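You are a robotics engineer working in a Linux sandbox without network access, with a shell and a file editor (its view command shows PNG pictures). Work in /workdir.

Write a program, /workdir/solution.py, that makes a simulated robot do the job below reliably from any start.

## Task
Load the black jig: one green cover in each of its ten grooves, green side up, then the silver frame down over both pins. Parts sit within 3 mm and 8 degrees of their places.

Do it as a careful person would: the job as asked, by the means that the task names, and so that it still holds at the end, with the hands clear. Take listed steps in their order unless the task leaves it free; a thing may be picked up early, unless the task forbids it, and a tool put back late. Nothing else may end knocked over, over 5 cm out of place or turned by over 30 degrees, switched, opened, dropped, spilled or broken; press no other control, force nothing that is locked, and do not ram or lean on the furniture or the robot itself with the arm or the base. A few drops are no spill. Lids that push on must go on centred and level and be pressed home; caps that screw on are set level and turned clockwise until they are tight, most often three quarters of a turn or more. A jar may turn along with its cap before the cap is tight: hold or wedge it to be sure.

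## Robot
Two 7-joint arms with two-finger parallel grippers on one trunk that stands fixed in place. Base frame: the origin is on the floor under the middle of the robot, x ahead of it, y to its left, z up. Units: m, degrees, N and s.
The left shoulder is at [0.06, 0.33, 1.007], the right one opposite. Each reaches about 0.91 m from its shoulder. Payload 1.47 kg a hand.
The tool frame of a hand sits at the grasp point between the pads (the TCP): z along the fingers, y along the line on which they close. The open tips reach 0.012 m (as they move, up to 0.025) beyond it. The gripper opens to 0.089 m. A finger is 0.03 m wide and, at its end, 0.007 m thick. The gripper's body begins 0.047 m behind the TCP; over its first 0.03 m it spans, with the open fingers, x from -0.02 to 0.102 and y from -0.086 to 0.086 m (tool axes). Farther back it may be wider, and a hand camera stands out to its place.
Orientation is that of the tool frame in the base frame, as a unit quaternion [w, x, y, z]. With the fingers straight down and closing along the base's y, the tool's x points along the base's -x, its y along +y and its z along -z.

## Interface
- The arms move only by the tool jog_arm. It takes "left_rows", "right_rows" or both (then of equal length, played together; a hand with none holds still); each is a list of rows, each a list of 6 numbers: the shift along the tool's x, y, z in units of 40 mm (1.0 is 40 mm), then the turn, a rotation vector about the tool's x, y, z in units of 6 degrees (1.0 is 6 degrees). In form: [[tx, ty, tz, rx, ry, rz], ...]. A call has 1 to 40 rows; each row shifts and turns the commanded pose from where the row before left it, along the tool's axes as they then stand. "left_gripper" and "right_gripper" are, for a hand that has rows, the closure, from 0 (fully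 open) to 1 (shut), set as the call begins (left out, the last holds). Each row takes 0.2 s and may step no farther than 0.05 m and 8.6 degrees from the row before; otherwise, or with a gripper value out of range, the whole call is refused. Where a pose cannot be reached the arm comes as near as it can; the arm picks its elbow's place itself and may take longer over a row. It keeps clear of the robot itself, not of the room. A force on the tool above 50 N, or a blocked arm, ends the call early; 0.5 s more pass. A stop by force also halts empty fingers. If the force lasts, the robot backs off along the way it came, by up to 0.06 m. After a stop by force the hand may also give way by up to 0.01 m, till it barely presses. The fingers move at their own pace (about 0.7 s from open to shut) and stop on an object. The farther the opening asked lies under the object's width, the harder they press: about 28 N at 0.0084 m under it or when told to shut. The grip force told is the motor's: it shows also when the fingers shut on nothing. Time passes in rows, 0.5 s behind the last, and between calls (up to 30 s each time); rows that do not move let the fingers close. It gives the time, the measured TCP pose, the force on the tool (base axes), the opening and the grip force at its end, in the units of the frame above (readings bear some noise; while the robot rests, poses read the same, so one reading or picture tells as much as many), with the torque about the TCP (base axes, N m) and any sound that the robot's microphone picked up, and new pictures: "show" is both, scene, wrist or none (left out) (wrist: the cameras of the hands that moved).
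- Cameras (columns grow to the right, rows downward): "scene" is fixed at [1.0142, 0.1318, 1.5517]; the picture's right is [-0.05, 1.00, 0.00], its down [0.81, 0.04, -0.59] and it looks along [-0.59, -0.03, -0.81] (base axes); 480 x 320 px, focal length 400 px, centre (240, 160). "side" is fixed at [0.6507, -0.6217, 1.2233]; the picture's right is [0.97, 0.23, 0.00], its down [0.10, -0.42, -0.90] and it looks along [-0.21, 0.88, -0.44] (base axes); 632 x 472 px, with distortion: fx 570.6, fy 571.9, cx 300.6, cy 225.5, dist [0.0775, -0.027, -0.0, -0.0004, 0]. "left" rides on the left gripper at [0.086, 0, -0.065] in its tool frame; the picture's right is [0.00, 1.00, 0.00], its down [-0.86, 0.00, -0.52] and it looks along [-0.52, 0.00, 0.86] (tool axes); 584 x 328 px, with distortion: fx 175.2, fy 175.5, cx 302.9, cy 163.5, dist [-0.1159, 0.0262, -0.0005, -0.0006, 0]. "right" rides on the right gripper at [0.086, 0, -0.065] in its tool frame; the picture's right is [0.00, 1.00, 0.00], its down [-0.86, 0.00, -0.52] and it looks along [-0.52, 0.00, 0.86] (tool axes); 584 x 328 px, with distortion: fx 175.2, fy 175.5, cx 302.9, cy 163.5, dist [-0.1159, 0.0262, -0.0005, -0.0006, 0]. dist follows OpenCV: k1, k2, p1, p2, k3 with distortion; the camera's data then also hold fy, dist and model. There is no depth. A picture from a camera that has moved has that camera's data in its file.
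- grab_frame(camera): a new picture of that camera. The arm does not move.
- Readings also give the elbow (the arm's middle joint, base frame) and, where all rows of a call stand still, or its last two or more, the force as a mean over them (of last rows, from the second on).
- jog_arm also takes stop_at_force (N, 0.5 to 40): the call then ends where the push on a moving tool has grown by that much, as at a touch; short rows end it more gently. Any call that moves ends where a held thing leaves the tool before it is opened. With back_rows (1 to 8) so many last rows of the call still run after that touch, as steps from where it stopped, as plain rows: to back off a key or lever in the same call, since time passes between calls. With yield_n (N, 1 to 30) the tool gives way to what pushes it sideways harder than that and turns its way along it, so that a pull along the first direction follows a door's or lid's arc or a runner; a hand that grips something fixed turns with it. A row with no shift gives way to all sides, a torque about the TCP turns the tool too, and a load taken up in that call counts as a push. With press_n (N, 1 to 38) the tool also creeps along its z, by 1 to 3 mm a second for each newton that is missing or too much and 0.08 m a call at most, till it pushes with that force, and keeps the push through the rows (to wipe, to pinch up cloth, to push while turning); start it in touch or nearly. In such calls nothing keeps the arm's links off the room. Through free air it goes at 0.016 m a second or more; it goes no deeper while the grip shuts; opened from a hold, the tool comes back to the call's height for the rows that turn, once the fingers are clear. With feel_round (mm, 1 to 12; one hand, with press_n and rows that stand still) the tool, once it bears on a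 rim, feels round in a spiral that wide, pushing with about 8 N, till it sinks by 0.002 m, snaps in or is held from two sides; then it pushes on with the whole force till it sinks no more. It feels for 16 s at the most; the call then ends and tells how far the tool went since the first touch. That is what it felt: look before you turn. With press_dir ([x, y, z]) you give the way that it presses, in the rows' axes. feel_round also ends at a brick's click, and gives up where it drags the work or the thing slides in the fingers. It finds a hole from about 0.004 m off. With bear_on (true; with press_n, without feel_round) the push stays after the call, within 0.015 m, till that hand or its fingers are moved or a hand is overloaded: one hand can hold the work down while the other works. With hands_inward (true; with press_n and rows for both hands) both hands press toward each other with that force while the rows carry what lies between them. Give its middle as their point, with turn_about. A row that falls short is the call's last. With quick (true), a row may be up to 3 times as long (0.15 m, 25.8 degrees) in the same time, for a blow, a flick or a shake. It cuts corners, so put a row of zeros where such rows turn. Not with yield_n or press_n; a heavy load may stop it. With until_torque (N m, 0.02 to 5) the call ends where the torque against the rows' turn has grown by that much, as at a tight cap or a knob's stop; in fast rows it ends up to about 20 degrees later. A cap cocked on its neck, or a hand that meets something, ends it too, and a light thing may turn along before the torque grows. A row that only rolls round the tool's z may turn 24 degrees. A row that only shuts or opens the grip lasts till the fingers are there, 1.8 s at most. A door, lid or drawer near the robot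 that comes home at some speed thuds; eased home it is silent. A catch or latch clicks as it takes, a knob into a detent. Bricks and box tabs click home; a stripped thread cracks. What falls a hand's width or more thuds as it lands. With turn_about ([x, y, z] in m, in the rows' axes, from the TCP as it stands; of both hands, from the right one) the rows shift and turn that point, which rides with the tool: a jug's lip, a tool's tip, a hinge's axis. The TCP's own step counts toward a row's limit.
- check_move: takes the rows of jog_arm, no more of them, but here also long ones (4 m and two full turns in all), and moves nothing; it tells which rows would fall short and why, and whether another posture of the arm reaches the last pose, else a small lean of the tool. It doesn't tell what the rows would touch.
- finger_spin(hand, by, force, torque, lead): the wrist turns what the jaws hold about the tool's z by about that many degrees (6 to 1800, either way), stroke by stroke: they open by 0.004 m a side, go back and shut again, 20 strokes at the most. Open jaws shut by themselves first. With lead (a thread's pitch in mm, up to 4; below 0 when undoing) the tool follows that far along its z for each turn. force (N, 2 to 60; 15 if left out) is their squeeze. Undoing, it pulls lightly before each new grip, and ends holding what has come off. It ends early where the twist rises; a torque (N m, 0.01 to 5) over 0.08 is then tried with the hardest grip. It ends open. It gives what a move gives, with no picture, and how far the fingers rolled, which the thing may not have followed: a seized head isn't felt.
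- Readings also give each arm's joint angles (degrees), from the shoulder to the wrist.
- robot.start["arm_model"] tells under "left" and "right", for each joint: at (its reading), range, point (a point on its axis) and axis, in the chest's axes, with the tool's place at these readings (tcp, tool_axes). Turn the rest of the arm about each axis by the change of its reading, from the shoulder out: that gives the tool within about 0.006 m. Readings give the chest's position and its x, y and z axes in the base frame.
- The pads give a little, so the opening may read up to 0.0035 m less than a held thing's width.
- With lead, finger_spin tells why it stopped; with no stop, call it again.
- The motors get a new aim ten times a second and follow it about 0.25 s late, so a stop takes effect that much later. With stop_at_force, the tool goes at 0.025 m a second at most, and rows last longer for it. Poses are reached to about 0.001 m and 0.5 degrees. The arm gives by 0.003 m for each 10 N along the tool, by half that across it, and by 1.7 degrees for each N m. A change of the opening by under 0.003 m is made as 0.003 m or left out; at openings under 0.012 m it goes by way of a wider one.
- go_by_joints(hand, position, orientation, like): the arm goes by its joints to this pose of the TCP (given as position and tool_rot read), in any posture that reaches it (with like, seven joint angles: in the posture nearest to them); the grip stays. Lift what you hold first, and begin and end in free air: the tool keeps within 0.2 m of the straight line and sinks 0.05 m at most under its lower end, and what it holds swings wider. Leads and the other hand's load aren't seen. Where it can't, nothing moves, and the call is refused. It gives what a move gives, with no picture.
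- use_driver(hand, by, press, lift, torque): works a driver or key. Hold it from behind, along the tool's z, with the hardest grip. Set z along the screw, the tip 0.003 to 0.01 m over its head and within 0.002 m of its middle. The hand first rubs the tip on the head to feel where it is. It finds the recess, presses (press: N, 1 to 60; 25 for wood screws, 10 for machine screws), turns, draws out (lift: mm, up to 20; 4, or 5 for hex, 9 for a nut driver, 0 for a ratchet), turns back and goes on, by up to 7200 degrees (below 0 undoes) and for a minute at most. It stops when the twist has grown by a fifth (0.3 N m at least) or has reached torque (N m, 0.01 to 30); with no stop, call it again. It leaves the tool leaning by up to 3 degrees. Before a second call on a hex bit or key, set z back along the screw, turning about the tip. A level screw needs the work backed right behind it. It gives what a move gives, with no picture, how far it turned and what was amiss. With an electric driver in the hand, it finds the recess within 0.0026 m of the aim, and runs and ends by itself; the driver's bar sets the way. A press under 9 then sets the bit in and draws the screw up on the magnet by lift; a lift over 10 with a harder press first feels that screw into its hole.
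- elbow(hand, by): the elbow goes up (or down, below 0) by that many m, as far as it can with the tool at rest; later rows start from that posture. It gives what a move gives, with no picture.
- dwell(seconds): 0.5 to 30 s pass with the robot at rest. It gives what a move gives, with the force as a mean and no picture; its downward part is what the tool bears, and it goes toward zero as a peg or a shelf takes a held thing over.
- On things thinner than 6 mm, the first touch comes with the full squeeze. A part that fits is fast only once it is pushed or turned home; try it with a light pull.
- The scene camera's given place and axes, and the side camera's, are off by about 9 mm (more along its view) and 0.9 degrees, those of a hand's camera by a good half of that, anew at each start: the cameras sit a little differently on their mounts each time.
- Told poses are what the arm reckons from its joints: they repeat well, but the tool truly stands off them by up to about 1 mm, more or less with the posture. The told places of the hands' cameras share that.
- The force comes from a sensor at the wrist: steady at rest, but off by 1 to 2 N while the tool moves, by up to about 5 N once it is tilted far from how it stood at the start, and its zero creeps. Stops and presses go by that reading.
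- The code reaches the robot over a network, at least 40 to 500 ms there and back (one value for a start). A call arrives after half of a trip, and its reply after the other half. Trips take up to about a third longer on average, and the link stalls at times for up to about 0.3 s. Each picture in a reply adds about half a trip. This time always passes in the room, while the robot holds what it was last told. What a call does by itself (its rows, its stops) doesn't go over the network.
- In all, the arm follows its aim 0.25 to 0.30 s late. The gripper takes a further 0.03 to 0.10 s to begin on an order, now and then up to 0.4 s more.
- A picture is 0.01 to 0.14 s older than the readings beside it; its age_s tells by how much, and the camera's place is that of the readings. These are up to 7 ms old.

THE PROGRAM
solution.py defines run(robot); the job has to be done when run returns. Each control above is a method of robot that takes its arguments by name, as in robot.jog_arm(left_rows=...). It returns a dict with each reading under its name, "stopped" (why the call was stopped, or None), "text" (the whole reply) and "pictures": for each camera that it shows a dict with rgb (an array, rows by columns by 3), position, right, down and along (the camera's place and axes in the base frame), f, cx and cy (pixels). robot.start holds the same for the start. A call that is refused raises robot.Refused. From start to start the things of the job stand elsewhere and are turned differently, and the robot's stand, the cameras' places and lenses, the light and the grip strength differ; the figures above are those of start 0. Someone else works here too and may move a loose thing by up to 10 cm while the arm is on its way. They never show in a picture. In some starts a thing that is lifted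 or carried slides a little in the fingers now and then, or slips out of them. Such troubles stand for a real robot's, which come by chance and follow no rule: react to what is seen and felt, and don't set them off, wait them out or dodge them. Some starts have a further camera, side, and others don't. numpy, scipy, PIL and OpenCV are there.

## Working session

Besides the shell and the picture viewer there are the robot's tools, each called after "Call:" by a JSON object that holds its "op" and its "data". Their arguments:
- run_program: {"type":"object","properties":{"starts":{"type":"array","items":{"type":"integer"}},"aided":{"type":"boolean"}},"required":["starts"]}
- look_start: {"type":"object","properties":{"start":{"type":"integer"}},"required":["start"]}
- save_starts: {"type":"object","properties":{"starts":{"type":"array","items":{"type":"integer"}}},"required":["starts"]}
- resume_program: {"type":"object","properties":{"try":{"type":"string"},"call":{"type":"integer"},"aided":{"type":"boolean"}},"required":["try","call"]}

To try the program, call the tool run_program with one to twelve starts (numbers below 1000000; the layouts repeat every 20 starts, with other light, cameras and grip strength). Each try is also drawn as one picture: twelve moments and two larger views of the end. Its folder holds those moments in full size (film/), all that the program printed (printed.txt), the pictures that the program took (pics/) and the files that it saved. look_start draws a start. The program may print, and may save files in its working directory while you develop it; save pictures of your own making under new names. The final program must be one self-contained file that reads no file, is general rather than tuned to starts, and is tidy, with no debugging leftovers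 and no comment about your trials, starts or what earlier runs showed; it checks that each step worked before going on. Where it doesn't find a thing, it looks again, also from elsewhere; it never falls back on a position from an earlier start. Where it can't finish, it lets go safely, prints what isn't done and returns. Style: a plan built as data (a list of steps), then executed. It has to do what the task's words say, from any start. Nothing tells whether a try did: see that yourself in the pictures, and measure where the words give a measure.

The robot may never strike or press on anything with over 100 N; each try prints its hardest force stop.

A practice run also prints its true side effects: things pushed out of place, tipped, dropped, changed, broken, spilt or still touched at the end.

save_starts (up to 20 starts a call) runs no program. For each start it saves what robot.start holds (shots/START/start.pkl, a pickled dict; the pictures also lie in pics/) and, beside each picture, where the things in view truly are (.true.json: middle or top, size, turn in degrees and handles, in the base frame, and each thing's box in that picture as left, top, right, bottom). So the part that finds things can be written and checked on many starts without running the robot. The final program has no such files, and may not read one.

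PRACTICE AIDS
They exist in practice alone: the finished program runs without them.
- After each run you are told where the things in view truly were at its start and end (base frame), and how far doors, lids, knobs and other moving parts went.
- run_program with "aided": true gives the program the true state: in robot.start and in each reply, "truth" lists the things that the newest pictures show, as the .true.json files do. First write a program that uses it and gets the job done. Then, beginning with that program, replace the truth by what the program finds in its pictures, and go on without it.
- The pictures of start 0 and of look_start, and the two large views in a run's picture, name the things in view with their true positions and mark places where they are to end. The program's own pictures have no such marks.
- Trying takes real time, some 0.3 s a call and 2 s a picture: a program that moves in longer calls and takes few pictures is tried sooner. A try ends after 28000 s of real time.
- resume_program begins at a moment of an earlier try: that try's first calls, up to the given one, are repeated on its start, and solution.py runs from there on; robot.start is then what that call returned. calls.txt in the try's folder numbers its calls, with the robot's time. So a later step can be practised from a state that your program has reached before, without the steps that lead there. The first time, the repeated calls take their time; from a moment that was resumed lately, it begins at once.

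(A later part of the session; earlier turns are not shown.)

```bash
cd /workdir && cat src/e_job.py
```

```text
# ---------------------------------------------------------------- the job

LEFT, RIGHT = 0, 1
PARKING = [tool_for(level(0.35, y, 1.0, 0), 0, FULL_OPENING) for y in (0.5, -0.5)]
LOOKOUTS = [(LEFT, 0.60, 0.14), (RIGHT, 0.60, -0.10), (LEFT, 0.52, 0.28), (LEFT, 0.66, 0.02),
            (RIGHT, 0.50, -0.02), (RIGHT, 0.66, -0.24), (LEFT, 0.68, 0.34), (LEFT, 0.52, 0.50)]
OVERVIEW = Stance(0, 24, 0.07, 0.13)
CLOSE_UP = Stance(0, 18, 0.065, 0.005)
THREE_SIDES = [Stance(-65, 14, 0.01, 0.005), Stance(5, 20, 0.035, 0.005), Stance(65, 14, 0.01, 0.005)]
ALL_ROUND = [Stance(0, 26, 0.08, 0.07), Stance(-35, 8, 0.06, 0.03), *THREE_SIDES, Stance(35, 8, 0.06, 0.03)]
ASIDE = 70 * MM
# Where the frame is tried on the pins: along and across the jig in mm, and a turn in degrees.
FRAME_TRIALS = [(0, 0, 0), (0, 1.3, 0), (0, -1.3, 0), (1.3, 0, 0), (-1.3, 0, 0), (0, 0, 0.7), (0, 0, -0.7)]
# The tool's leans when it takes an upturned cover and when it lets it go.
TURNING_LEANS = -20, 80

# A part in a hand: its pose in the tool frame, and the route that it is on.
Load = namedtuple("Load", "shape pose route")


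class Job:
    """The steps of the job, and what is known about the parts."""

    def __init__(self, robot):
        self.hands = [Hand(robot, "left"), Hand(robot, "right")]
        self.lookouts = list(LOOKOUTS)
        self.attempts = []
        self.load = self.frame_home = None
        self.forget()

    def forget(self):
        self.jig, self.grooves, self.covers, self.overviews = None, {}, [], []

    def attempts_at(self, place):
        return sum(apart(place, earlier) < 25 * MM for earlier in self.attempts)

    # -------- the hands' turns

    def park(self, hand):
        parking = PARKING[self.hands.index(hand)]
        if not is_near(hand.pose, parking, 10 * MM, 5):
            hand.rise_clear(20 * MM)
            hand.move(parking, 40 * MM)

    def park_both(self):
        for hand in self.hands:
            self.park(hand)

    def rest_arms(self):
        self.park_both()
        for hand in self.hands:
            hand.straighten()

    def call(self, hand):
        """Give the bench to one hand."""
        self.park(self.hands[1 - self.hands.index(hand)])
        return hand

    def call_nearest(self, place):
        return self.call(min(self.hands, key=lambda hand: np.linalg.norm(place[:3, 3] - hand.shoulder)))

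    # -------- getting to know the hands

    def calibrate(self, side):
        """Feel for the bench, then find how the camera sits on the hand."""
        hand = self.call(self.hands[side])
        hand.lens.mount = hand.told_mount
        for x, y in [place for owner, *place in self.lookouts if owner == side]:
            view = hand.look_at(level(x, y, BENCH, 0), OVERVIEW)
            parts = [(shape, pose) for shape in (JIG, FRAME) for pose in search_bench(view, shape)[:1]]
            if parts:
                break
        else:
            raise Trouble("neither the jig nor the frame was found")
        shape, pose = min(parts, key=lambda part: np.linalg.norm(part[1][:3, 3] - hand.shoulder))
        self.feel_bench(hand, view, pose)
        seen = self.circle(hand, shape, laid_flat(pose, BENCH), ALL_ROUND)
        if triangulate(shape, seen, laid_flat(seen[0][1], BENCH), LYING, MOUNT_PLAY)[1] > 0.6:
            raise Trouble(f"the {hand.name} camera's pictures of the {shape.name} do not agree")

    def feel_bench(self, hand, view, part):
        """Touch a bare spot near a part, to learn at what reading the fingertips meet the bench."""
        for spot in bare_spots(view, part, 25 * MM):
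            touch = tool_for(spot @ rigid((-12 * MM, 0, 0)), 12, COVER_WIDTH)
            if hand.stretch(touch) < EASY_STRETCH:
                break
        else:
            raise Trouble("no bare bench was found to feel")
        hand.open_to(COVER_WIDTH)
        hand.move(raised(touch, CLEAR - BENCH))
        touched = hand.feel_toward(raised(touch, 8 * MM)) or hand.feel_toward(raised(touch, -8 * MM), MM)
        error = hand.tip_height - BENCH
        hand.rise_clear()
        under = Plan(hand.look_at(spot, CLOSE_UP), spot, 16 * MM, 15 * MM, MM)
        green = np.mean(under.rgb[..., 1] > under.rgb[..., 0] + 12)
        if not touched or abs(error) > 6 * MM or green < 0.97:
            raise Trouble("the bench was not felt where it was seen")
        hand.height_error += error

    # -------- finding the parts

    def survey(self):
        """Pictures from high above the bench, each taken when it is first needed."""
        for number, (side, x, y) in enumerate(self.lookouts):
            if number == len(self.overviews):
                self.overviews.append(self.call(self.hands[side]).look_at(level(x, y, BENCH, 0), OVERVIEW))
            yield self.overviews[number]

    def find(self, shape):
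        for view in self.survey():
            for pose in search_bench(view, shape):
                return pose
        raise Trouble(f"the {shape.name} was not found")

    def spot(self, view, shape, near):
        """The pose that one view gives for the part nearest to a place, or None."""
        window = 2 * shape.half_length, shape.half_length + shape.half_width
        poses = search(view, shape, near, window, self.seated_covers() if shape is COVER else ())
        return turned_like(min(poses, key=lambda pose: apart(pose, near)), near) if poses else None

    def circle(self, hand, shape, near, stances):
        """Views of a part from several sides, each with the pose that it gives."""
        views = [hand.look_at(near, stance._replace(yaw=stance.yaw + hand.outward(near))) for stance in stances]
        seen = [(view, pose) for view in views if (pose := self.spot(view, shape, near)) is not None]
        if len(seen) < 0.6 * len(stances):
            raise Trouble(f"the {shape.name} is not where it was")
        return seen

    def examine(self, shape, near):
        """The pose of a part that may lie at any height and slope."""
        return agreed_pose(shape, self.circle(self.call_nearest(near), shape, near, THREE_SIDES))

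    def sight(self, hand, shape, near):
        """The pose of a part that the hand hovers over, or None unless it plainly lies flat."""
        view = hand.look()
        pose = self.spot(view, shape, near)
        if pose is None:
            raise Trouble(f"the {shape.name} is not where it was")
        for z in (shape.usual_z, BENCH):
            if abs(pose[2, 3] - z) < 4.5 * MM and tilt(pose) < 4 and shape is not UPTURNED:
                return fit([view], shape, laid_flat(pose, z)).pose
        return None

    def follow_jig(self, view):
        """Bring the jig's pose up to date; it is loose and may have been moved."""
        found = fit([view], JIG, self.jig)
        if not is_sure(found):
            pose = self.spot(view, JIG, self.jig)
            if pose is None:
                raise Trouble("the jig is not where it was")
            found = fit([view], JIG, laid_flat(pose, BENCH))
        self.jig = found.pose

    def jig_stays(self, view):
        """Whether a view from close above the jig, which shows its ends poorly, agrees with its pose."""
        found = fit([view], JIG, self.jig)
        along, across, _, _, _, turn = abs(twist_between(self.jig, found.pose))
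        return is_sure(found, 0.3) and along < 6 and across < 2 and turn < 1.5

    def look_across(self, part):
        """A close view of the jig or the frame, along the grooves."""
        hand = self.call_nearest(part)
        yaw = hand.outward(part) + wrapped(heading(part) + 90 - hand.outward(part), 180)
        return hand.look_at(laid_flat(part, BENCH), CLOSE_UP._replace(yaw=yaw))

    def inspect_grooves(self):
        if self.jig is None:
            self.jig = laid_flat(self.find(JIG), BENCH)
        for _ in range(3):
            before, view = self.jig, self.look_across(self.jig)
            self.follow_jig(view)
            if is_near(before, self.jig, 25 * MM, 15):
                break
        self.grooves = {number: groove_state(view, groove_pose(self.jig, number)) for number in range(GROOVES)}
        return view

    def grooves_that_are(self, wanted):
        return [number for number, state in self.grooves.items() if state == wanted]

    def seated_covers(self):
        return [groove_pose(self.jig, number) for number in self.grooves_that_are(SEATED)]

    def find_covers(self):
        """List the loose covers. If some are missing, look for pale backs that two views agree on."""
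        def add(shape, pose):
            if all(kind is not shape or apart(pose, known) > 20 * MM for kind, known in self.covers):
                self.covers.append((shape, pose))

        seated = self.seated_covers()
        for view in self.survey():
            for pose in search_bench(view, COVER, seated):
                pose = fit([view], COVER, laid_flat(pose, RAIL_TOP)).pose
                if not any(is_near(turned_like(pose, cover), cover, 25 * MM, 12) for cover in seated):
                    add(COVER, pose)
            if len(self.covers) + len(seated) >= GROOVES:
                return
        backs = [pose for view in self.overviews for pose in search_upturned(view)]
        for pose, other in itertools.combinations(backs, 2):
            if apart(pose, other) < 20 * MM and pose[0, 3] < self.jig[0, 3] + 75 * MM:
                add(UPTURNED, laid_flat(pose, RAIL_TOP))
        if not self.covers:
            raise Trouble("no loose cover was found")

    # -------- taking and carrying

    def pick(self, shape, grips_for, source, goals):
        """Take a part in the way that suits one of the goals best."""
        attempt, examined = self.attempts_at(source), False
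        self.attempts.append(source)
        for _ in range(4):
            route = best_route(self.hands, grips_for, source, goals, attempt)
            hand, grip, part = self.call(route.hand), route.grip, route.start
            hand.open_to(grip.approach)
            hand.move(hovering(shape, part) @ grip.tool)
            if examined:
                break
            source = self.sight(hand, shape, part)
            if source is None:
                source, examined = self.examine(shape, part), True
            elif is_near(part, source, 8 * MM, 8):
                part = source
                hand.move(hovering(shape, part) @ grip.tool)
                break
        else:
            raise Trouble(f"the {shape.name} does not stay in its place")
        self.grasp(shape, route._replace(start=part))
        return hand

    def grasp(self, shape, route):
        _, hand, grip, part, _ = route
        target = part @ grip.tool
        if hand.feel_toward(target):
            closing = tip_reach(grip.width) - tip_reach(grip.approach)
            target = at_height(target, hand.pose[2, 3] + closing + 0.5 * MM)
            if tip_height(inverse(part) @ target, grip.width) > min(shape.height, 5 * MM):
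                raise Trouble(f"the fingers met something on their way to the {shape.name}")
        hand.settle(target)
        hand.open_to(grip.squeeze)
        self.load, self.overviews = Load(shape, inverse(target) @ part, route), []
        self.check_grip()
        hand.rise(hovering(shape, part)[2, 3] - part[2, 3])
        self.check_grip()

    def is_holding(self):
        route = self.load.route
        return abs(route.hand.opening - route.grip.width) < 2 * MM

    def check_grip(self):
        if not self.is_holding():
            raise Trouble(f"the {self.load.shape.name} is not in the fingers")

    def sight_load(self):
        """Measure how the part sits in the hand. Returns the view, with the part masked."""
        shape, pose, route = self.load
        view = route.hand.look()
        self.check_grip()
        found = fit([view], shape, view.tool @ pose, PINCHED, 7)
        if not is_sure(found, 0.3):
            raise Trouble(f"the {shape.name} has shifted in the fingers")
        self.load = Load(shape, inverse(view.tool) @ found.pose, route)
        view.hide_held(shape, found.pose)
        return view

    def tool_to_put(self, part):
        return turned_like(part, self.load.route.end) @ inverse(self.load.pose)

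    def bring_to_jig(self, goal_of):
        """Carry the load to the jig's side, look from there, and go on to above its place."""
        shape, hand = self.load.shape, self.load.route.hand
        for _ in range(3):
            before, above = self.jig, self.tool_to_put(hovering(shape, goal_of(self.jig)))
            hand.move(min((shifted(above, side * self.jig[:3, 1]) for side in (ASIDE, -ASIDE)),
                          key=lambda tool: apart(tool @ hand.lens.mount, self.jig) + hand.strain(tool)))
            self.follow_jig(self.sight_load())
            if is_near(before, self.jig, 15 * MM, 10):
                break
        above = self.tool_to_put(hovering(shape, goal_of(self.jig)))
        if not np.isfinite(hand.strain(above)):
            raise Trouble(f"the jig is out of the {hand.name} hand's reach")
        hand.move(above)

    def let_go(self):
        route, self.load = self.load.route, None
        route.hand.open_to(route.grip.release)
        route.hand.rise(max(CLEAR + 2 * MM - route.hand.tip_height, 10 * MM))

    def put_down(self, place):
        """Set the load down by feel: at a place or, if the hand can't get there, where it is."""
        shape, pose, route = self.load
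        try:
            route.hand.rise_clear()
            route.hand.move(hovering(shape, place) @ inverse(pose))
        finally:
            if self.is_holding():
                route.hand.feel_toward(at_height(route.hand.pose @ pose, BENCH) @ inverse(pose), 2 * MM, 2)
            self.let_go()

    def recover(self):
        """Put back what a hand holds, take the hands clear and forget where the parts were."""
        self.forget()
        self.lookouts.append(self.lookouts.pop(0))
        if self.load is not None and self.is_holding():
            self.put_down(self.load.route.start)
        self.load = None
        self.rest_arms()

    # -------- the covers

    def load_covers(self, count):
        """See to it that so many covers are seated, and that none lies askew on the jig."""
        for _ in range(2 * GROOVES):
            if not self.grooves:
                self.inspect_grooves()
            if self.grooves_that_are(UNSEATED):
                self.tidy_jig()
            elif len(self.grooves_that_are(SEATED)) >= count:
                return
            else:
                self.take_next_cover()
        raise Trouble("the covers do not stay in their grooves")

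    def take_next_cover(self):
        """Work from left to right, and leave covers that gave trouble for later."""
        if not self.covers:
            self.find_covers()
        self.covers.sort(key=lambda known: (self.attempts_at(known[1]), known[0] is UPTURNED, -known[1][1, 3]))
        shape, cover = self.covers.pop(0)
        if self.attempts_at(cover) % 4 == 2:
            self.make_room(shape, cover)
        elif self.attempts_at(cover) % 4 == 3:
            self.set_aside(shape, cover)
        elif shape is UPTURNED:
            self.turn_over(cover)
        else:
            self.load_groove(cover)

    def load_groove(self, cover):
        """Put a cover into the empty groove that is farthest from the right hand."""
        def groove(jig):
            return groove_pose(jig, number)

        def tool_to_drop():
            tool = self.tool_to_put(groove(self.jig))
            return raised(tool, FRAME_SEAT + 1.4 * MM - tip_height(tool, COVER_WIDTH))

        number = max(self.grooves_that_are(EMPTY),
                     key=lambda k: np.linalg.norm(groove_pose(self.jig, k)[:3, 3] - self.hands[RIGHT].shoulder))
        grips_for = end_cover_grips if number in (0, GROOVES - 1) else cover_grips
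        hand = self.pick(COVER, grips_for, cover, [groove(self.jig)])
        for attempt in range(3):
            before = self.jig
            self.bring_to_jig(groove)
            touched = hand.feel_toward(tool_to_drop())
            view = self.sight_load()
            if not touched and (self.jig_stays(view) or attempt and is_near(before, self.jig, MM, 0.5)):
                break
            hand.rise_clear()
        else:
            raise Trouble("the cover could not be brought down to its groove")
        hand.settle(tool_to_drop())
        self.check_grip()
        self.let_go()
        self.grooves[number] = groove_state(hand.look(), groove(self.jig))
        if self.grooves[number] != SEATED:
            self.forget()

    def tidy_jig(self):
        """Take off a cover that lies across the jig, or press home one that leans in its groove."""
        view, seated = self.inspect_grooves(), self.seated_covers()
        grooves = [groove_pose(self.jig, number) for number in self.grooves_that_are(UNSEATED)]
        if not grooves:
            return
        leaning = [(cover, groove) for groove in grooves if (cover := cover_along(view, groove, seated)) is not None]
        leaning = [(cover, groove) for cover, groove in leaning if self.attempts_at(cover) % 4 < 3]
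        strays = [(UPTURNED, pose) for pose in search_upturned(view)]
        strays += [(COVER, pose) for pose in search(view, COVER, self.jig, (0.15, 0.10), seated)
                   if not any(is_near(laid_flat(pose, COVER_SEAT), turned_like(cover, pose), 8 * MM, 7)
                              for cover, _ in leaning)]
        strays = [(shape, pose) for shape, pose in strays
                  if any(apart(pose, groove) < 65 * MM for groove in grooves)]
        if strays:
            shape, cover = min(strays, key=lambda stray: self.attempts_at(stray[1]))
            (self.make_room if self.attempts_at(cover) % 3 == 2 else self.set_aside)(shape, cover)
        elif leaning:
            cover, groove = min(leaning, key=lambda pair: self.attempts_at(pair[0]))
            self.attempts.append(cover)
            self.rub_cover(cover, [groove[:3, 3] - cover[:3, 3]])
        else:
            raise Trouble("something lies on the grooves")
        self.forget()

    def rub_cover(self, cover, shifts):
        """Press on a cover with the shut fingers and slide it about."""
        _, hand, grip, cover, _ = best_route(self.hands, cover_grips, cover, [cover])
        self.call(hand).open_to(0)
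        hand.move(hovering(COVER, cover) @ grip.tool)
        if not hand.feel_toward(raised(cover, 16 * MM) @ grip.tool):
            hand.feel_toward(raised(cover, 4 * MM) @ grip.tool, MM)
        hand.rub(shifts)
        hand.rise_clear()

    def push_cover(self, start, shift):
        _, hand, grip, start, _ = best_route(self.hands, pushing_grips, start, [shifted(start, shift)])
        self.call(hand).open_to(0)
        hand.move(hovering(COVER, start) @ grip.tool)
        hand.feel_toward(start @ grip.tool)
        if hand.tip_height < BENCH + 3 * MM:
            hand.feel_toward(shifted(hand.pose, shift), force=6)
        hand.rise_clear()

    def make_room(self, shape, cover):
        """Part a cover from what is too close for a finger: on the bench by a push, else by a rub."""
        self.attempts.append(cover)
        seen = self.circle(self.call_nearest(cover), shape, cover, THREE_SIDES)
        cover = agreed_pose(shape, seen)
        if cover[2, 3] < RAIL_TOP - 2.5 * MM:
            self.push_cover(*way_out([view for view, _ in seen], cover, self.jig))
        else:
            self.rub_cover(cover, [by * MM * cover[:3, 1] for by in (13, -26, 13)])
        self.forget()

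    def set_aside(self, shape, cover):
        """Lay a cover on the bare bench."""
        spots = [spot @ rigid(turn=(0, 0, yaw)) for view in itertools.islice(self.survey(), 2)
                 for spot in itertools.islice(bare_spots(view, self.jig, 42 * MM), 1) for yaw in (0, 45, 90, 135)]
        self.pick(shape, cover_grips, cover, spots)
        self.put_down(self.load.route.end)
        self.forget()

    def turn_over(self, cover):
        """Take an upturned cover by one end, stand it on the other, past upright, and let it tip over."""
        hand, grip = self.call(self.hands[LEFT]), turning_grip(TURNING_LEANS[0])
        aside = level(self.jig[0, 3] - 0.02, np.clip(self.jig[1, 3] + 0.25, 0.35, 0.5), BENCH, 0)
        spots = bare_spots(hand.look_at(aside, OVERVIEW), aside, 55 * MM)
        places = (spot @ rigid(turn=(0, 0, hand.outward(spot) - turn)) for spot in spots for turn in (55, 75))
        places = list(itertools.islice((place for place in places if hand.strain(place @ grip.tool) < 0.5), 1))
        try:
            best_route(self.hands, cover_grips, cover, places)
        except Trouble:
            return self.set_aside(UPTURNED, cover)
        self.pick(UPTURNED, cover_grips, cover, places)
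        self.put_down(self.load.route.end)
        cover = laid_flat(self.examine(UPTURNED, places[0]), BENCH)
        self.call(hand).open_to(grip.approach)
        hand.move(hovering(COVER, cover) @ grip.tool)
        self.grasp(UPTURNED, Route(0, hand, grip, cover, cover))
        half_length = rigid((COVER.half_length, 0, 0))
        upright = cover @ half_length @ rigid(turn=(0, TURNING_LEANS[0] - TURNING_LEANS[1], 0)) @ half_length
        hand.rise(50 * MM)
        hand.move(raised(upright, 45 * MM) @ grip.tool)
        hand.feel_toward(raised(upright, 8 * MM) @ grip.tool)
        self.let_go()
        hand.rise(80 * MM)
        self.forget()

    def check_covers(self):
        self.inspect_grooves()
        self.load_covers(GROOVES)

    # -------- the frame

    def seat_frame(self):
        def seat(jig):
            return at_height(jig, FRAME_SEAT)

        if self.frame_home is None:
            self.frame_home = laid_flat(self.find(FRAME), BENCH)
        elif self.frame_has_landed():
            return
        if not self.grooves:
            self.check_covers()
        frame = laid_flat(self.find(FRAME), BENCH)
        # The held frame will hide the pins, so measure the jig first, from the very pose that places it.
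        _, hand, grip, _, end = best_route(self.hands, frame_grips, frame, [seat(self.jig)],
                                           self.attempts_at(frame))
        self.call(hand).open_to(FULL_OPENING)
        hand.move(hovering(FRAME, end) @ grip.tool)
        self.follow_jig(hand.look())
        measured = self.jig
        self.pick(FRAME, frame_grips, frame, [seat(self.jig)])
        self.bring_to_jig(seat)
        if is_near(measured, self.jig, 3 * MM, 1.5):
            self.jig = measured
        self.lower_over_pins()
        self.let_go()
        if not self.frame_is_seated(seat(self.jig)):
            raise Trouble("the frame is not seated")

    def lower_over_pins(self):
        hand = self.load.route.hand
        for along, across, turn in FRAME_TRIALS:
            place = self.jig @ level(along * MM, across * MM, 0, turn)
            self.sight_load()
            hand.settle(self.tool_to_put(at_height(place, PIN_TOP + 4 * MM)))
            hand.feel_toward(self.tool_to_put(at_height(place, FRAME_SEAT - MM)), MM, 4)
            self.check_grip()
            if (hand.pose @ self.load.pose)[2, 3] < FRAME_SEAT + 3 * MM:
                return
            hand.rise_clear()
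        raise Trouble("the frame did not go down over the pins")

    def frame_has_landed(self):
        """After a mishap: whether the frame is seated after all. If it lies askew, take it off."""
        frame = self.examine(FRAME, self.find(FRAME))
        if frame[2, 3] > BENCH + 3 * MM:
            if self.frame_is_seated(frame):
                return True
            self.pick(FRAME, frame_grips, frame, [self.frame_home])
            self.put_down(self.load.route.end)
        return False

    def frame_is_seated(self, near):
        """Whether the frame lies flat on the covers, with all ten of them behind its window."""
        view = self.look_across(near)
        found = fit([view], FRAME, near, ANYHOW)
        grooves = [groove_pose(laid_flat(found.pose, BENCH), number) for number in range(GROOVES)]
        patches = [Plan(view, raised(groove, COVER.height), 10 * MM, 4 * MM, MM) for groove in grooves]
        return (is_sure(found) and abs(found.pose[2, 3] - FRAME_SEAT) < 3 * MM and tilt(found.pose) < 1.8
                and all(cover_or_glare(patch.rgb).mean() > 0.5 for patch in patches))


Step = namedtuple("Step", "what action arguments")
TRIES = 16

PLAN = [
    Step("turn the hands to the bench", Job.rest_arms, ()),
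    Step("calibrate the right hand", Job.calibrate, (RIGHT,)),
    Step("calibrate the left hand", Job.calibrate, (LEFT,)),
    *[Step(f"seat cover {count}", Job.load_covers, (count,)) for count in range(1, GROOVES + 1)],
    Step("check all ten covers", Job.check_covers, ()),
    Step("put the frame over the pins", Job.seat_frame, ()),
    Step("take the hands clear", Job.park_both, ()),
]
GIVING_UP = Step("let go safely", Job.recover, ())


def carry_out(job, step, robot):
    """Try a step a few times, beginning afresh after each mishap. Returns whether it worked."""
    for attempt in range(TRIES):
        try:
            if attempt:
                job.recover()
            step.action(job, *step.arguments)
            return True
        except (Trouble, robot.Refused) as trouble:
            print(f"{step.what}: {trouble}")
    return False


def run(robot):
    job = Job(robot)
    for number, step in enumerate(PLAN):
        if not carry_out(job, step, robot):
            carry_out(job, GIVING_UP, robot)
            print("Not done: " + "; ".join(step.what for step in PLAN[number:]))
            return
    print("Done: ten covers are seated and the frame is down over both pins.")
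```

```bash
cd /workdir && cat src/b_vision.py
```

```text
# ---------------------------------------------------------------- the parts' looks

# Pictures are scaled so that the bench's green has this brightness.
BENCH_BRIGHTNESS = 120


def ramp(value, none, full):
    return np.clip((value - none) / (full - none), 0, 1)


def cover_coloured(rgb):
    red, green, blue = np.moveaxis(rgb, -1, 0)
    return ramp(2 * (green - np.maximum(red, blue)) / (green + BENCH_BRIGHTNESS), 0.26, 0.42)


def cover_or_glare(rgb):
    return np.maximum(cover_coloured(rgb), ramp(rgb[..., 1], 180, 220))


def back_coloured(rgb):
    return ramp(np.minimum(rgb[..., 0], rgb[..., 2] + 25), 135, 215)


def bench_coloured(rgb):
    red, green, blue = np.moveaxis(rgb + 4.0, -1, 0)
    return ramp(red / green, 0.82, 0.62) * ramp(blue / green, 1.25, 1.1) * (1 - cover_coloured(rgb))


def jig_coloured(rgb):
    dark = ramp(rgb[..., 1] / BENCH_BRIGHTNESS, 1.0, 0.8)
    return np.maximum(dark * (1 - bench_coloured(rgb)), cover_coloured(rgb) / 2 + cover_or_glare(rgb) / 2)


def frame_coloured(rgb):
    bright = ramp(rgb[..., 1] / BENCH_BRIGHTNESS, 0.55, 0.8)
    return bright * (1 - bench_coloured(rgb)) * (1 - cover_coloured(rgb))


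def jig_contrast(rgb):
    """High on the jig's top; low on the bench, on the walls that mirror it, and in glare."""
    return np.minimum(rgb @ (1.0, -0.6, 0.0), 0.8 * (BENCH_BRIGHTNESS - rgb[..., 1])).clip(min=-35)


def frame_contrast(rgb):
    return rgb @ (0.8, -0.6, 0.4)


def cover_contrast(rgb):
    return rgb @ (0.0, 1.0, -1.0)


def back_contrast(rgb):
    return rgb[..., 0]


def edge(start, end, spacing=2.5):
    """Samples (x, y, normal x, normal y) along an edge given in mm; the part lies to its left."""
    start, end = np.array(start, float), np.array(end, float)
    length = np.linalg.norm(end - start)
    count = max(2, round(length / spacing))
    along = (np.arange(count)[:, None] + 0.5) / count
    dx, dy = (end - start) / length
    return np.c_[(start + along * (end - start)) * MM, np.tile((dy, -dx), (count, 1))]


def arc(centre_x, radius, angles):
    """Samples on a circle about a point of the x axis, in mm; a negative radius makes a hole."""
    normals = np.c_[np.cos(np.radians(angles)), np.sin(np.radians(angles))]
    return np.c_[((centre_x, 0) + abs(radius) * normals) * MM, np.sign(radius) * normals]


def mirrored(*quarter):
    return np.vstack([np.vstack(quarter) * (x, y, x, y) for x in (1, -1) for y in (1, -1)])


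# How far a fit may go from its guess: shifts in mm and turns in degrees, in the part's axes.
LYING = (30, 30, 0.01, 0.01, 0.01, 20)
LEVEL = (30, 30, 10, 0.01, 0.01, 20)
PITCHED = (30, 30, 10, 0.01, 10, 20)
ROLLED = (30, 30, 4, 20, 10, 20)
ANYHOW = (30, 30, 10, 6, 6, 20)
PINCHED = (30, 30, 1, 0.01, 1, 20)
MOUNT_PLAY = (4, 4, 4, 0.3, 0.3, 0.3)
MOUNT_FIXED = (0.001,) * 6


@dataclass(eq=False)
class Shape:
    """What a part looks like."""
    name: str
    outline: np.ndarray  # samples of its edges
    height: float  # of the outline above its underside
    slabs: tuple  # half lengths and half widths in mm that add to (1) or cut (-1) its plan
    contrast: Callable  # a measure of pixels that falls outward across the outline
    coloured: Callable  # how well pixels fit the part, from 0 to 1
    purity: float  # the least share of its top that has that colour
    usual_z: float
    freedoms: tuple  # the ways in which it may lie, the likeliest first

    def __post_init__(self):
        self.half_length, self.half_width, _ = np.max(self.slabs, axis=0) * MM


JIG = Shape("jig",
            mirrored(edge((79, 36), (0, 36)), edge((84, 24), (84, 32)),
                     edge((96, 18), (88, 18)), edge((98, 0), (98, 16), 1.5)),
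            JIG_TOP - BENCH, ((84, 36, 1), (98, 18, 1)), jig_contrast, jig_coloured, 0.78, BENCH, (LEVEL,))
FRAME = Shape("frame",
              mirrored(edge((96, 28), (0, 28)), edge((98, 0), (98, 26)), edge((0, 16), (76, 16)),
                       edge((78, 14), (78, 0)), arc(88, -3.7, range(15, 180, 30))),
              FRAME_HEIGHT, ((98, 28, 1), (78, 16, -1)), frame_contrast, frame_coloured, 0.85, BENCH, (ANYHOW,))
COVER = Shape("cover",
              mirrored(edge((23.5, 6.25), (0, 6.25)), arc(23.9, 6.2, (22, 36, 50, 70))),
              3.5 * MM, ((31, 6.5, 1),), cover_contrast, cover_coloured, 0.55, RAIL_TOP, (PITCHED, ROLLED))
UPTURNED = replace(COVER, name="upturned cover", contrast=back_contrast, coloured=back_coloured)


# ---------------------------------------------------------------- pictures

# The part of the bench that the hands can reach: its middle and its half size.
WORK_AREA = level(0.64, 0.11, BENCH, 0), (0.30, 0.58)


class Lens:
    """A hand camera: its lens and its pose in the tool frame."""

    def __init__(self, picture, tool):
        self.focal = np.array([picture["f"], picture.get("fy", picture["f"])])
        self.centre = np.array([picture["cx"], picture["cy"]])
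        self.distortion = picture.get("dist", (0, 0, 0, 0, 0))
        axes = np.array([picture["right"], picture["down"], picture["along"]]).T
        camera = rigid(picture["position"], Rotation.from_matrix(axes).as_rotvec(degrees=True))
        self.mount = inverse(tool) @ camera

    def project(self, points):
        """Pixels of points given in the tool frame."""
        local = moved(inverse(self.mount), points)
        depth = np.maximum(local[..., 2], np.hypot(local[..., 0], local[..., 1]) / 3 + 1e-6)
        x, y = local[..., 0] / depth, local[..., 1] / depth
        k1, k2, p1, p2, k3 = self.distortion
        r2 = x * x + y * y
        scale = 1 + r2 * (k1 + r2 * (k2 + r2 * k3))
        bent = np.stack([x * scale + 2 * p1 * x * y + p2 * (r2 + 2 * x * x),
                         y * scale + p1 * (r2 + 2 * y * y) + 2 * p2 * x * y], -1)
        return self.centre + self.focal * bent


class View:
    """One picture of a hand camera, with the tool pose that it was taken from."""

    def __init__(self, rgb, lens, tool, opening):
        rgb = np.asarray(rgb, np.float32)
        bench = rgb[..., 1][bench_coloured(rgb) > 0.9]
        self.rgb = rgb * np.float32(BENCH_BRIGHTNESS / np.median(bench) if bench.size else 1)
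        self.lens, self.tool, self.opening = lens, tool, opening
        self.hidden = np.zeros(self.rgb.shape[:2], np.uint8)
        self.hide_gripper()

    @property
    def eye(self):
        return (self.tool @ self.lens.mount)[:3, 3]

    def hide(self, corners):
        """Mark what a convex body (corners in the tool frame) hides."""
        outline = np.array([a + (b - a) * t for a, b in itertools.combinations(corners, 2)
                            for t in np.linspace(0, 1, 5)])
        hull = cv2.convexHull(np.round(self.lens.project(outline)).astype(np.int32))
        cv2.fillConvexPoly(self.hidden, hull, 1)

    def hide_gripper(self):
        inner, tip = self.opening / 2 / MM, tip_reach(self.opening) / MM
        pad = box((-16, 16), (inner + 0.3, inner + 9), (tip + 1, tip - 12))
        finger = box((-16, 16), (inner + 0.3, inner + 14), (tip - 12, tip - 42))
        links = np.vstack([box((-18, 18), (inner + 2, inner + 26), (tip - 40, tip - 62)),
                           box((-18, 18), (inner / 2 + 6, inner / 2 + 52), (-66,))])
        for side in (1, -1):
            for body in (pad, finger, links):
                self.hide(body * (MM, side * MM, MM))
        self.hide(box((-20, 34), (-48, 48), (-52, -70)) * MM)

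    def hide_held(self, shape, pose):
        """Mark what a part in the hand hides."""
        x, y = shape.half_length + 3 * MM, shape.half_width + 2 * MM
        self.hide(moved(inverse(self.tool) @ pose, box((-x, x), (-y, y), (0, shape.height + MM))))

    def project(self, points):
        return self.lens.project(moved(inverse(self.tool), points))

    def shows(self, points, pixels, slant=68):
        """Which points are in the picture, not hidden and not seen too flat."""
        rows, columns = self.hidden.shape
        u, v = np.moveaxis(np.round(pixels).astype(int), -1, 0)
        inside = (u > 2) & (u < columns - 3) & (v > 2) & (v < rows - 3)
        free = self.hidden[np.clip(v, 0, rows - 1), np.clip(u, 0, columns - 1)] == 0
        sight = self.eye - points
        steep = np.hypot(sight[..., 0], sight[..., 1]) < np.tan(np.radians(slant)) * sight[..., 2]
        return inside & free & steep

    def sample(self, pixels):
        u, v = np.moveaxis(pixels.astype(np.float32), -1, 0)
        return cv2.remap(self.rgb, u, v, cv2.INTER_CUBIC, borderMode=cv2.BORDER_REPLICATE).clip(0, 255)


class Plan:
    """A picture laid onto a level plane: rows run along the plane's y, columns along its x."""

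    def __init__(self, view, origin, half_x, half_y, cell):
        xs, ys = (np.arange(-half, half + cell / 2, cell) for half in (half_x, half_y))
        self.origin, self.cell = origin, cell
        self.points = moved(origin, np.stack(np.broadcast_arrays(xs, ys[:, None], 0.0), -1))
        pixels = view.project(self.points)
        self.seen, self.rgb = view.shows(self.points, pixels, 62), view.sample(pixels)

    @property
    def bare(self):
        return (bench_coloured(self.rgb) > 0.8) & self.seen

    def room(self, free):
        """How far each cell is from the nearest one that is not free."""
        return cv2.distanceTransform(np.pad(free, 1).astype(np.uint8), cv2.DIST_L2, 3)[1:-1, 1:-1] * self.cell

    def cells_of(self, points):
        x, y, _ = (moved(inverse(self.origin), points) / self.cell).round().astype(int).T
        return y + self.seen.shape[0] // 2, x + self.seen.shape[1] // 2

    def blank_covers(self, poses):
        for pose in poses:
            self.rgb[self.footprint(COVER, pose, 1.5 * MM)] = 0

    def footprint(self, shape, pose, margin=0.0):
        x, y, _ = np.moveaxis(moved(inverse(pose), self.points), -1, 0)
        return slab_mask(shape, x, y, margin)


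def slab_mask(shape, x, y, margin=0.0):
    mask = np.zeros(np.broadcast(x, y).shape, bool)
    for half_length, half_width, sign in shape.slabs:
        grown = sign * margin
        mask[(abs(x) <= half_length * MM + grown) & (abs(y) <= half_width * MM + grown)] = sign > 0
    return mask


def matches(plan, shape, count=14, least=0.35):
    """The poses at which a shape fits the colours of a plan best."""
    signal = ((2 * shape.coloured(plan.rgb) - 1) * plan.seen).astype(np.float32)
    rim = min(12 * MM, shape.half_width)
    reach = round((shape.half_length + 2 * rim) / plan.cell)
    steps = np.arange(-reach, reach + 1) * plan.cell
    best, best_yaw = np.full(signal.shape, -np.inf), np.zeros(signal.shape)
    for yaw in range(0, 180, 3):
        cos, sin = np.cos(np.radians(yaw)), np.sin(np.radians(yaw))
        x, y = cos * steps + sin * steps[:, None], cos * steps[:, None] - sin * steps
        inside = slab_mask(shape, x, y)
        around = slab_mask(shape, x, y, rim) & ~inside
        ends = around & (abs(x) > 0.75 * shape.half_length)
        kernel = inside / inside.sum() - 0.7 * around / around.sum() - 0.3 * ends / ends.sum()
        score = cv2.filter2D(signal, -1, kernel.astype(np.float32) / 2, borderType=cv2.BORDER_CONSTANT)
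        best_yaw[score > best] = yaw
        best = np.maximum(best, score)
    found = []
    while len(found) < count and best.max() >= least:
        cell = np.unravel_index(np.argmax(best), best.shape)
        found.append(level(*plan.points[cell][:2], shape.usual_z, heading(plan.origin) + best_yaw[cell]))
        best[plan.footprint(shape, found[-1], shape.half_width / 2 + 2 * MM)] = -np.inf
    return found


# ---------------------------------------------------------------- fitting outlines

# Which outline samples a view shows, at which of them an edge was found, and where it was found.
Edges = namedtuple("Edges", "view shown found points pixels normals")


def find_edges(view, shape, pose, radius):
    """Look for the outline of a part within so many pixels of where its pose puts it."""
    count = len(shape.outline)
    points = np.c_[shape.outline[:, :2], np.full(count, shape.height)]
    tangents = np.c_[-shape.outline[:, 3], shape.outline[:, 2], np.zeros(count)]
    world = moved(pose, points)
    pixels = view.project(world)
    run = view.project(moved(pose, points + 0.1 * MM * tangents)) - pixels
    normals = np.c_[-run[:, 1], run[:, 0]] / (np.linalg.norm(run, axis=1, keepdims=True) + 1e-12)
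    steps = np.arange(-radius - 1, radius + 1.01, 0.25)
    profile = shape.contrast(view.sample(pixels[:, None] + steps[:, None] * normals[:, None]))
    fall, steps = profile[:, :-6] - profile[:, 6:], steps[3:-3]
    peak = np.argmax(fall * np.exp(-0.5 * (steps / radius) ** 2), axis=1).clip(1, len(steps) - 2)
    before, top, after = (fall[np.arange(count), peak + k] for k in (-1, 0, 1))
    offset = steps[peak] + 0.125 * (before - after) / np.minimum(before - 2 * top + after, -1e-6)
    shown = view.shows(world, pixels)
    found = shown & (top > 7) & (top >= before) & (top >= after)
    pixels = pixels + offset[:, None] * normals
    return Edges(view, shown, found, points[found], pixels[found], normals[found])


def edge_errors(edges, pose):
    """Misfits in pixels, and their slopes for a twist of the part and one of the camera."""
    view = edges.view
    world = moved(pose, edges.points)
    pixels = view.project(world)
    errors = np.sum((pixels - edges.pixels) * edges.normals, axis=1)
    slopes = np.stack([np.sum((view.project(world + axis * 1e-5) - pixels) * edges.normals, axis=1)
                       for axis in np.eye(3)], axis=1) / 1e-5

    def twist_slopes(frame):
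        local = slopes @ frame[:3, :3]
        return np.c_[local * MM, np.radians(np.cross(moved(inverse(frame), world), local))]

    return errors, twist_slopes(pose), -twist_slopes(view.tool @ view.lens.mount)


def robust_step(errors, slopes, so_far, freedom, scale):
    """One step of least squares that gives little weight to stray edges."""
    weights = 1 / (1 + (errors / scale) ** 2)
    stiffness = 1 / np.square(freedom)
    return -np.linalg.solve(slopes.T @ (weights[:, None] * slopes) + np.diag(stiffness),
                            slopes.T @ (weights * errors) + stiffness * so_far)


# support: the share of the visible outline that lies on edges; shown: the share that is visible.
# Each is counted for the part's sides and for its ends, and the worse one is kept.
Fit = namedtuple("Fit", "pose support shown")


def judged(shape, sightings, pose):
    shown = np.array([edges.shown for edges in sightings])
    hits = np.array([edges.found for edges in sightings])
    hits[hits] = np.concatenate([abs(edge_errors(edges, pose)[0]) < 1.3 for edges in sightings])
    ends = abs(shape.outline[:, 2]) > 0.6
    support = min(hits[:, group].sum() / max(1, shown[:, group].sum()) for group in (ends, ~ends))
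    return Fit(pose, support, min(shown.any(axis=0)[group].mean() for group in (ends, ~ends)))


def fit(views, shape, guess, freedom=LYING, radius=6):
    """The pose near a guess at which a part's outline lies on the edges in the pictures."""
    pose = guess
    for reach in [radius] + [r for r in (10, 7, 5, 4, 3) if r < radius] + [2, 2]:
        sightings = [find_edges(view, shape, pose, reach) for view in views]
        for _ in range(3):
            terms = [edge_errors(edges, pose) for edges in sightings]
            errors, slopes = (np.concatenate([term[k] for term in terms]) for k in (0, 1))
            so_far = twist_between(guess, pose)
            pose = twisted(pose, robust_step(errors, slopes, so_far, freedom, 0.25 * reach))
    return judged(shape, sightings, pose)


def is_sure(found, support=0.4, shown=0.3):
    return found.support >= support and found.shown >= shown


def colour_share(view, shape, pose):
    """The share of a part's visible top that has the part's colour."""
    plan = Plan(view, pose @ rigid((0, 0, shape.height)), shape.half_length, shape.half_width, MM)
    top = plan.seen & plan.footprint(shape, pose, -2 * MM)
    return shape.coloured(plan.rgb)[top].sum() / max(1, top.sum())


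def search(view, shape, around, half_size, taken=()):
    """The poses of such parts near a place, best first, leaving out the covers at the taken poses."""
    plan = Plan(view, laid_flat(around, shape.usual_z + shape.height), *half_size, 1.5 * MM)
    plan.blank_covers(taken)
    poses = []
    for guess in matches(plan, shape):
        for freedom in shape.freedoms:
            found = fit([view], shape, guess, freedom)
            if (is_sure(found, 0.35, 0.5) and -18 * MM < found.pose[2, 3] - BENCH < 45 * MM
                    and colour_share(view, shape, found.pose) > shape.purity):
                poses.append(found.pose)
                break
    return poses


def bare_bench(view):
    """The points of the work area, and how far bare bench is seen all round each."""
    middle, half_size = WORK_AREA
    plan = Plan(view, middle, *half_size, 3 * MM)
    return plan.points, plan.room(plan.bare)


def search_bench(view, shape, taken=()):
    """Search the whole work area, leaving out look-alikes beyond the bench's edges."""
    points, room = bare_bench(view)
    if room.max() < 9 * MM:
        return []
    edges = cv2.convexHull(points[room >= 9 * MM][:, :2].astype(np.float32))
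    return [pose for pose in search(view, shape, *WORK_AREA, taken)
            if cv2.pointPolygonTest(edges, tuple(pose[:2, 3]), True) > -15 * MM]


def bare_spots(view, near, needed):
    """Places with so much bare bench around them, on the robot's side of a pose, the best first."""
    points, room = bare_bench(view)
    merit = 6 * np.minimum(room, needed + 20 * MM) - np.linalg.norm(points - near[:3, 3], axis=-1)
    usable = (room > needed) & (points[..., 0] < near[0, 3])
    return (level(*point, 0) for point in points[usable][np.argsort(-merit[usable])])


def way_out(views, cover, jig):
    """A straight push over bare bench that takes a cover into the open, or as far as it goes.

    Returns the place at which the shut fingers begin it, and their shift.
    """
    plans = [Plan(view, laid_flat(cover, BENCH), 0.18, 0.18, 1.5 * MM) for view in views]
    plan, bare = plans[0], np.any([plan.bare for plan in plans], axis=0)
    itself = plan.footprint(COVER, cover, 4 * MM + np.sin(np.radians(tilt(cover))) * COVER.half_length)
    room = plan.room((bare | itself) & ~plan.footprint(JIG, jig))
    steps, pushes = np.arange(0, 0.2, plan.cell), []
    for angle, aside, (turn, clearance) in itertools.product(range(0, 360, 6), (0, -0.5, 0.5), PUSHING_FACES):
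        behind = COVER.half_length * abs(np.cos(np.radians(angle))) + 32 * MM
        line = plan.origin @ rigid(turn=(0, 0, angle)) @ rigid((-behind, aside * clearance, 0))
        rooms = room[plan.cells_of(moved(line, np.outer(steps, (1, 0, 0))))]
        merit = np.where(rooms > 50 * MM, 1 - steps, rooms + 0.3 * steps) + clearance * (3 - abs(aside))
        merit *= (np.minimum.accumulate(rooms) >= clearance) * (steps > behind + 25 * MM)
        pushes.append((merit.max(), line @ level(8 * MM, 0, 0, turn), (steps[merit.argmax()] - 30 * MM) * line[:3, 0]))
    merit, start, shift = max(pushes, key=lambda push: push[0])
    if merit == 0:
        raise Trouble("there is no room to push the cover")
    return start, shift


def ends_there(view, pose):
    """Whether a pale streak ends where a cover would; glare and the frame's bars go on."""
    plan = Plan(view, pose @ rigid((0, 0, COVER.height)), 43 * MM, 3 * MM, MM)
    along = np.median(plan.rgb[..., 0], axis=0)
    return max(along[:5].mean(), along[-5:].mean()) < 0.8 * np.median(along)


def search_upturned(view):
    frames = search_bench(view, FRAME)
    return [pose for pose in search_bench(view, UPTURNED) if ends_there(view, pose)
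            and not any(slab_mask(FRAME, *(inverse(frame) @ pose)[:2, 3], 4 * MM) for frame in frames)]


def triangulate(shape, seen, guess, freedom, mount_play=MOUNT_FIXED):
    """Solve for a part's pose, and for the camera's pose on the tool as far as that has play.

    seen holds one camera's views from several sides, each with the pose that fits it alone.
    Returns the part's pose and the misfit of the worst view in pixels.
    """
    lens = seen[0][0].lens
    told, pose = lens.mount, guess
    sightings = [find_edges(view, shape, alone, 2) for view, alone in seen]
    for scale in (8, 4, 2, 1, 0.5, 0.5, 0.5):
        terms = [edge_errors(edges, pose) for edges in sightings]
        errors, by_part, by_camera = (np.concatenate([term[k] for term in terms]) for k in range(3))
        so_far = np.r_[twist_between(guess, pose), twist_between(told, lens.mount)]
        step = robust_step(errors, np.c_[by_part, by_camera], so_far, freedom + mount_play, scale)
        pose, lens.mount = twisted(pose, step[:6]), twisted(lens.mount, step[6:])
    return pose, max(np.median(abs(edge_errors(edges, pose)[0])) for edges in sightings)


def agreed_pose(shape, seen):
    """The pose of a part on which all three views agree, or else two of them."""
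    for some in [seen, *itertools.combinations(seen, 2)]:
        pose, misfit = triangulate(shape, some, some[-1][1], shape.freedoms[-1])
        if misfit < 1.4:
            return pose if shape is FRAME else pose @ rigid(turn=(-roll(pose), 0, 0))
    raise Trouble(f"the pictures of the {shape.name} do not agree")


# ---------------------------------------------------------------- the grooves

EMPTY, SEATED, UNSEATED = "empty", "seated", "unseated"


def groove_state(view, groove):
    """A cover is seated if it fills its groove: one that leans or has slid leaves a dark gap."""
    green = colour_share(view, COVER, groove)
    if green + colour_share(view, UPTURNED, groove) < 0.05:
        return EMPTY
    plan = Plan(view, raised(groove, COVER.height), 25 * MM, 5.25 * MM, 0.5 * MM)
    across = np.median(plan.rgb[..., 1], axis=1)
    along = np.max(plan.rgb[..., 1], axis=0)
    filled = min(across.min(), along.min()) > 0.5 * np.median(across)
    centred = is_near(groove, fit([view], COVER, groove).pose, 2.6 * MM, 2.5)
    return SEATED if green > 0.4 and filled and centred else UNSEATED


def cover_along(view, groove, taken):
    """The pose of a green cover that lies along a groove and mostly in it, or None."""
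    plan = Plan(view, raised(groove, COVER.height), 70 * MM, 22 * MM, 0.7 * MM)
    plan.blank_covers(taken)
    for pose in matches(plan, COVER, 3):
        pose = at_height(turned_like(pose, groove), COVER_SEAT)
        along, across, _, _, _, turn = abs(twist_between(groove, pose))
        if along < 25 and across < 6 and turn < 7:
            return pose
    return None
```

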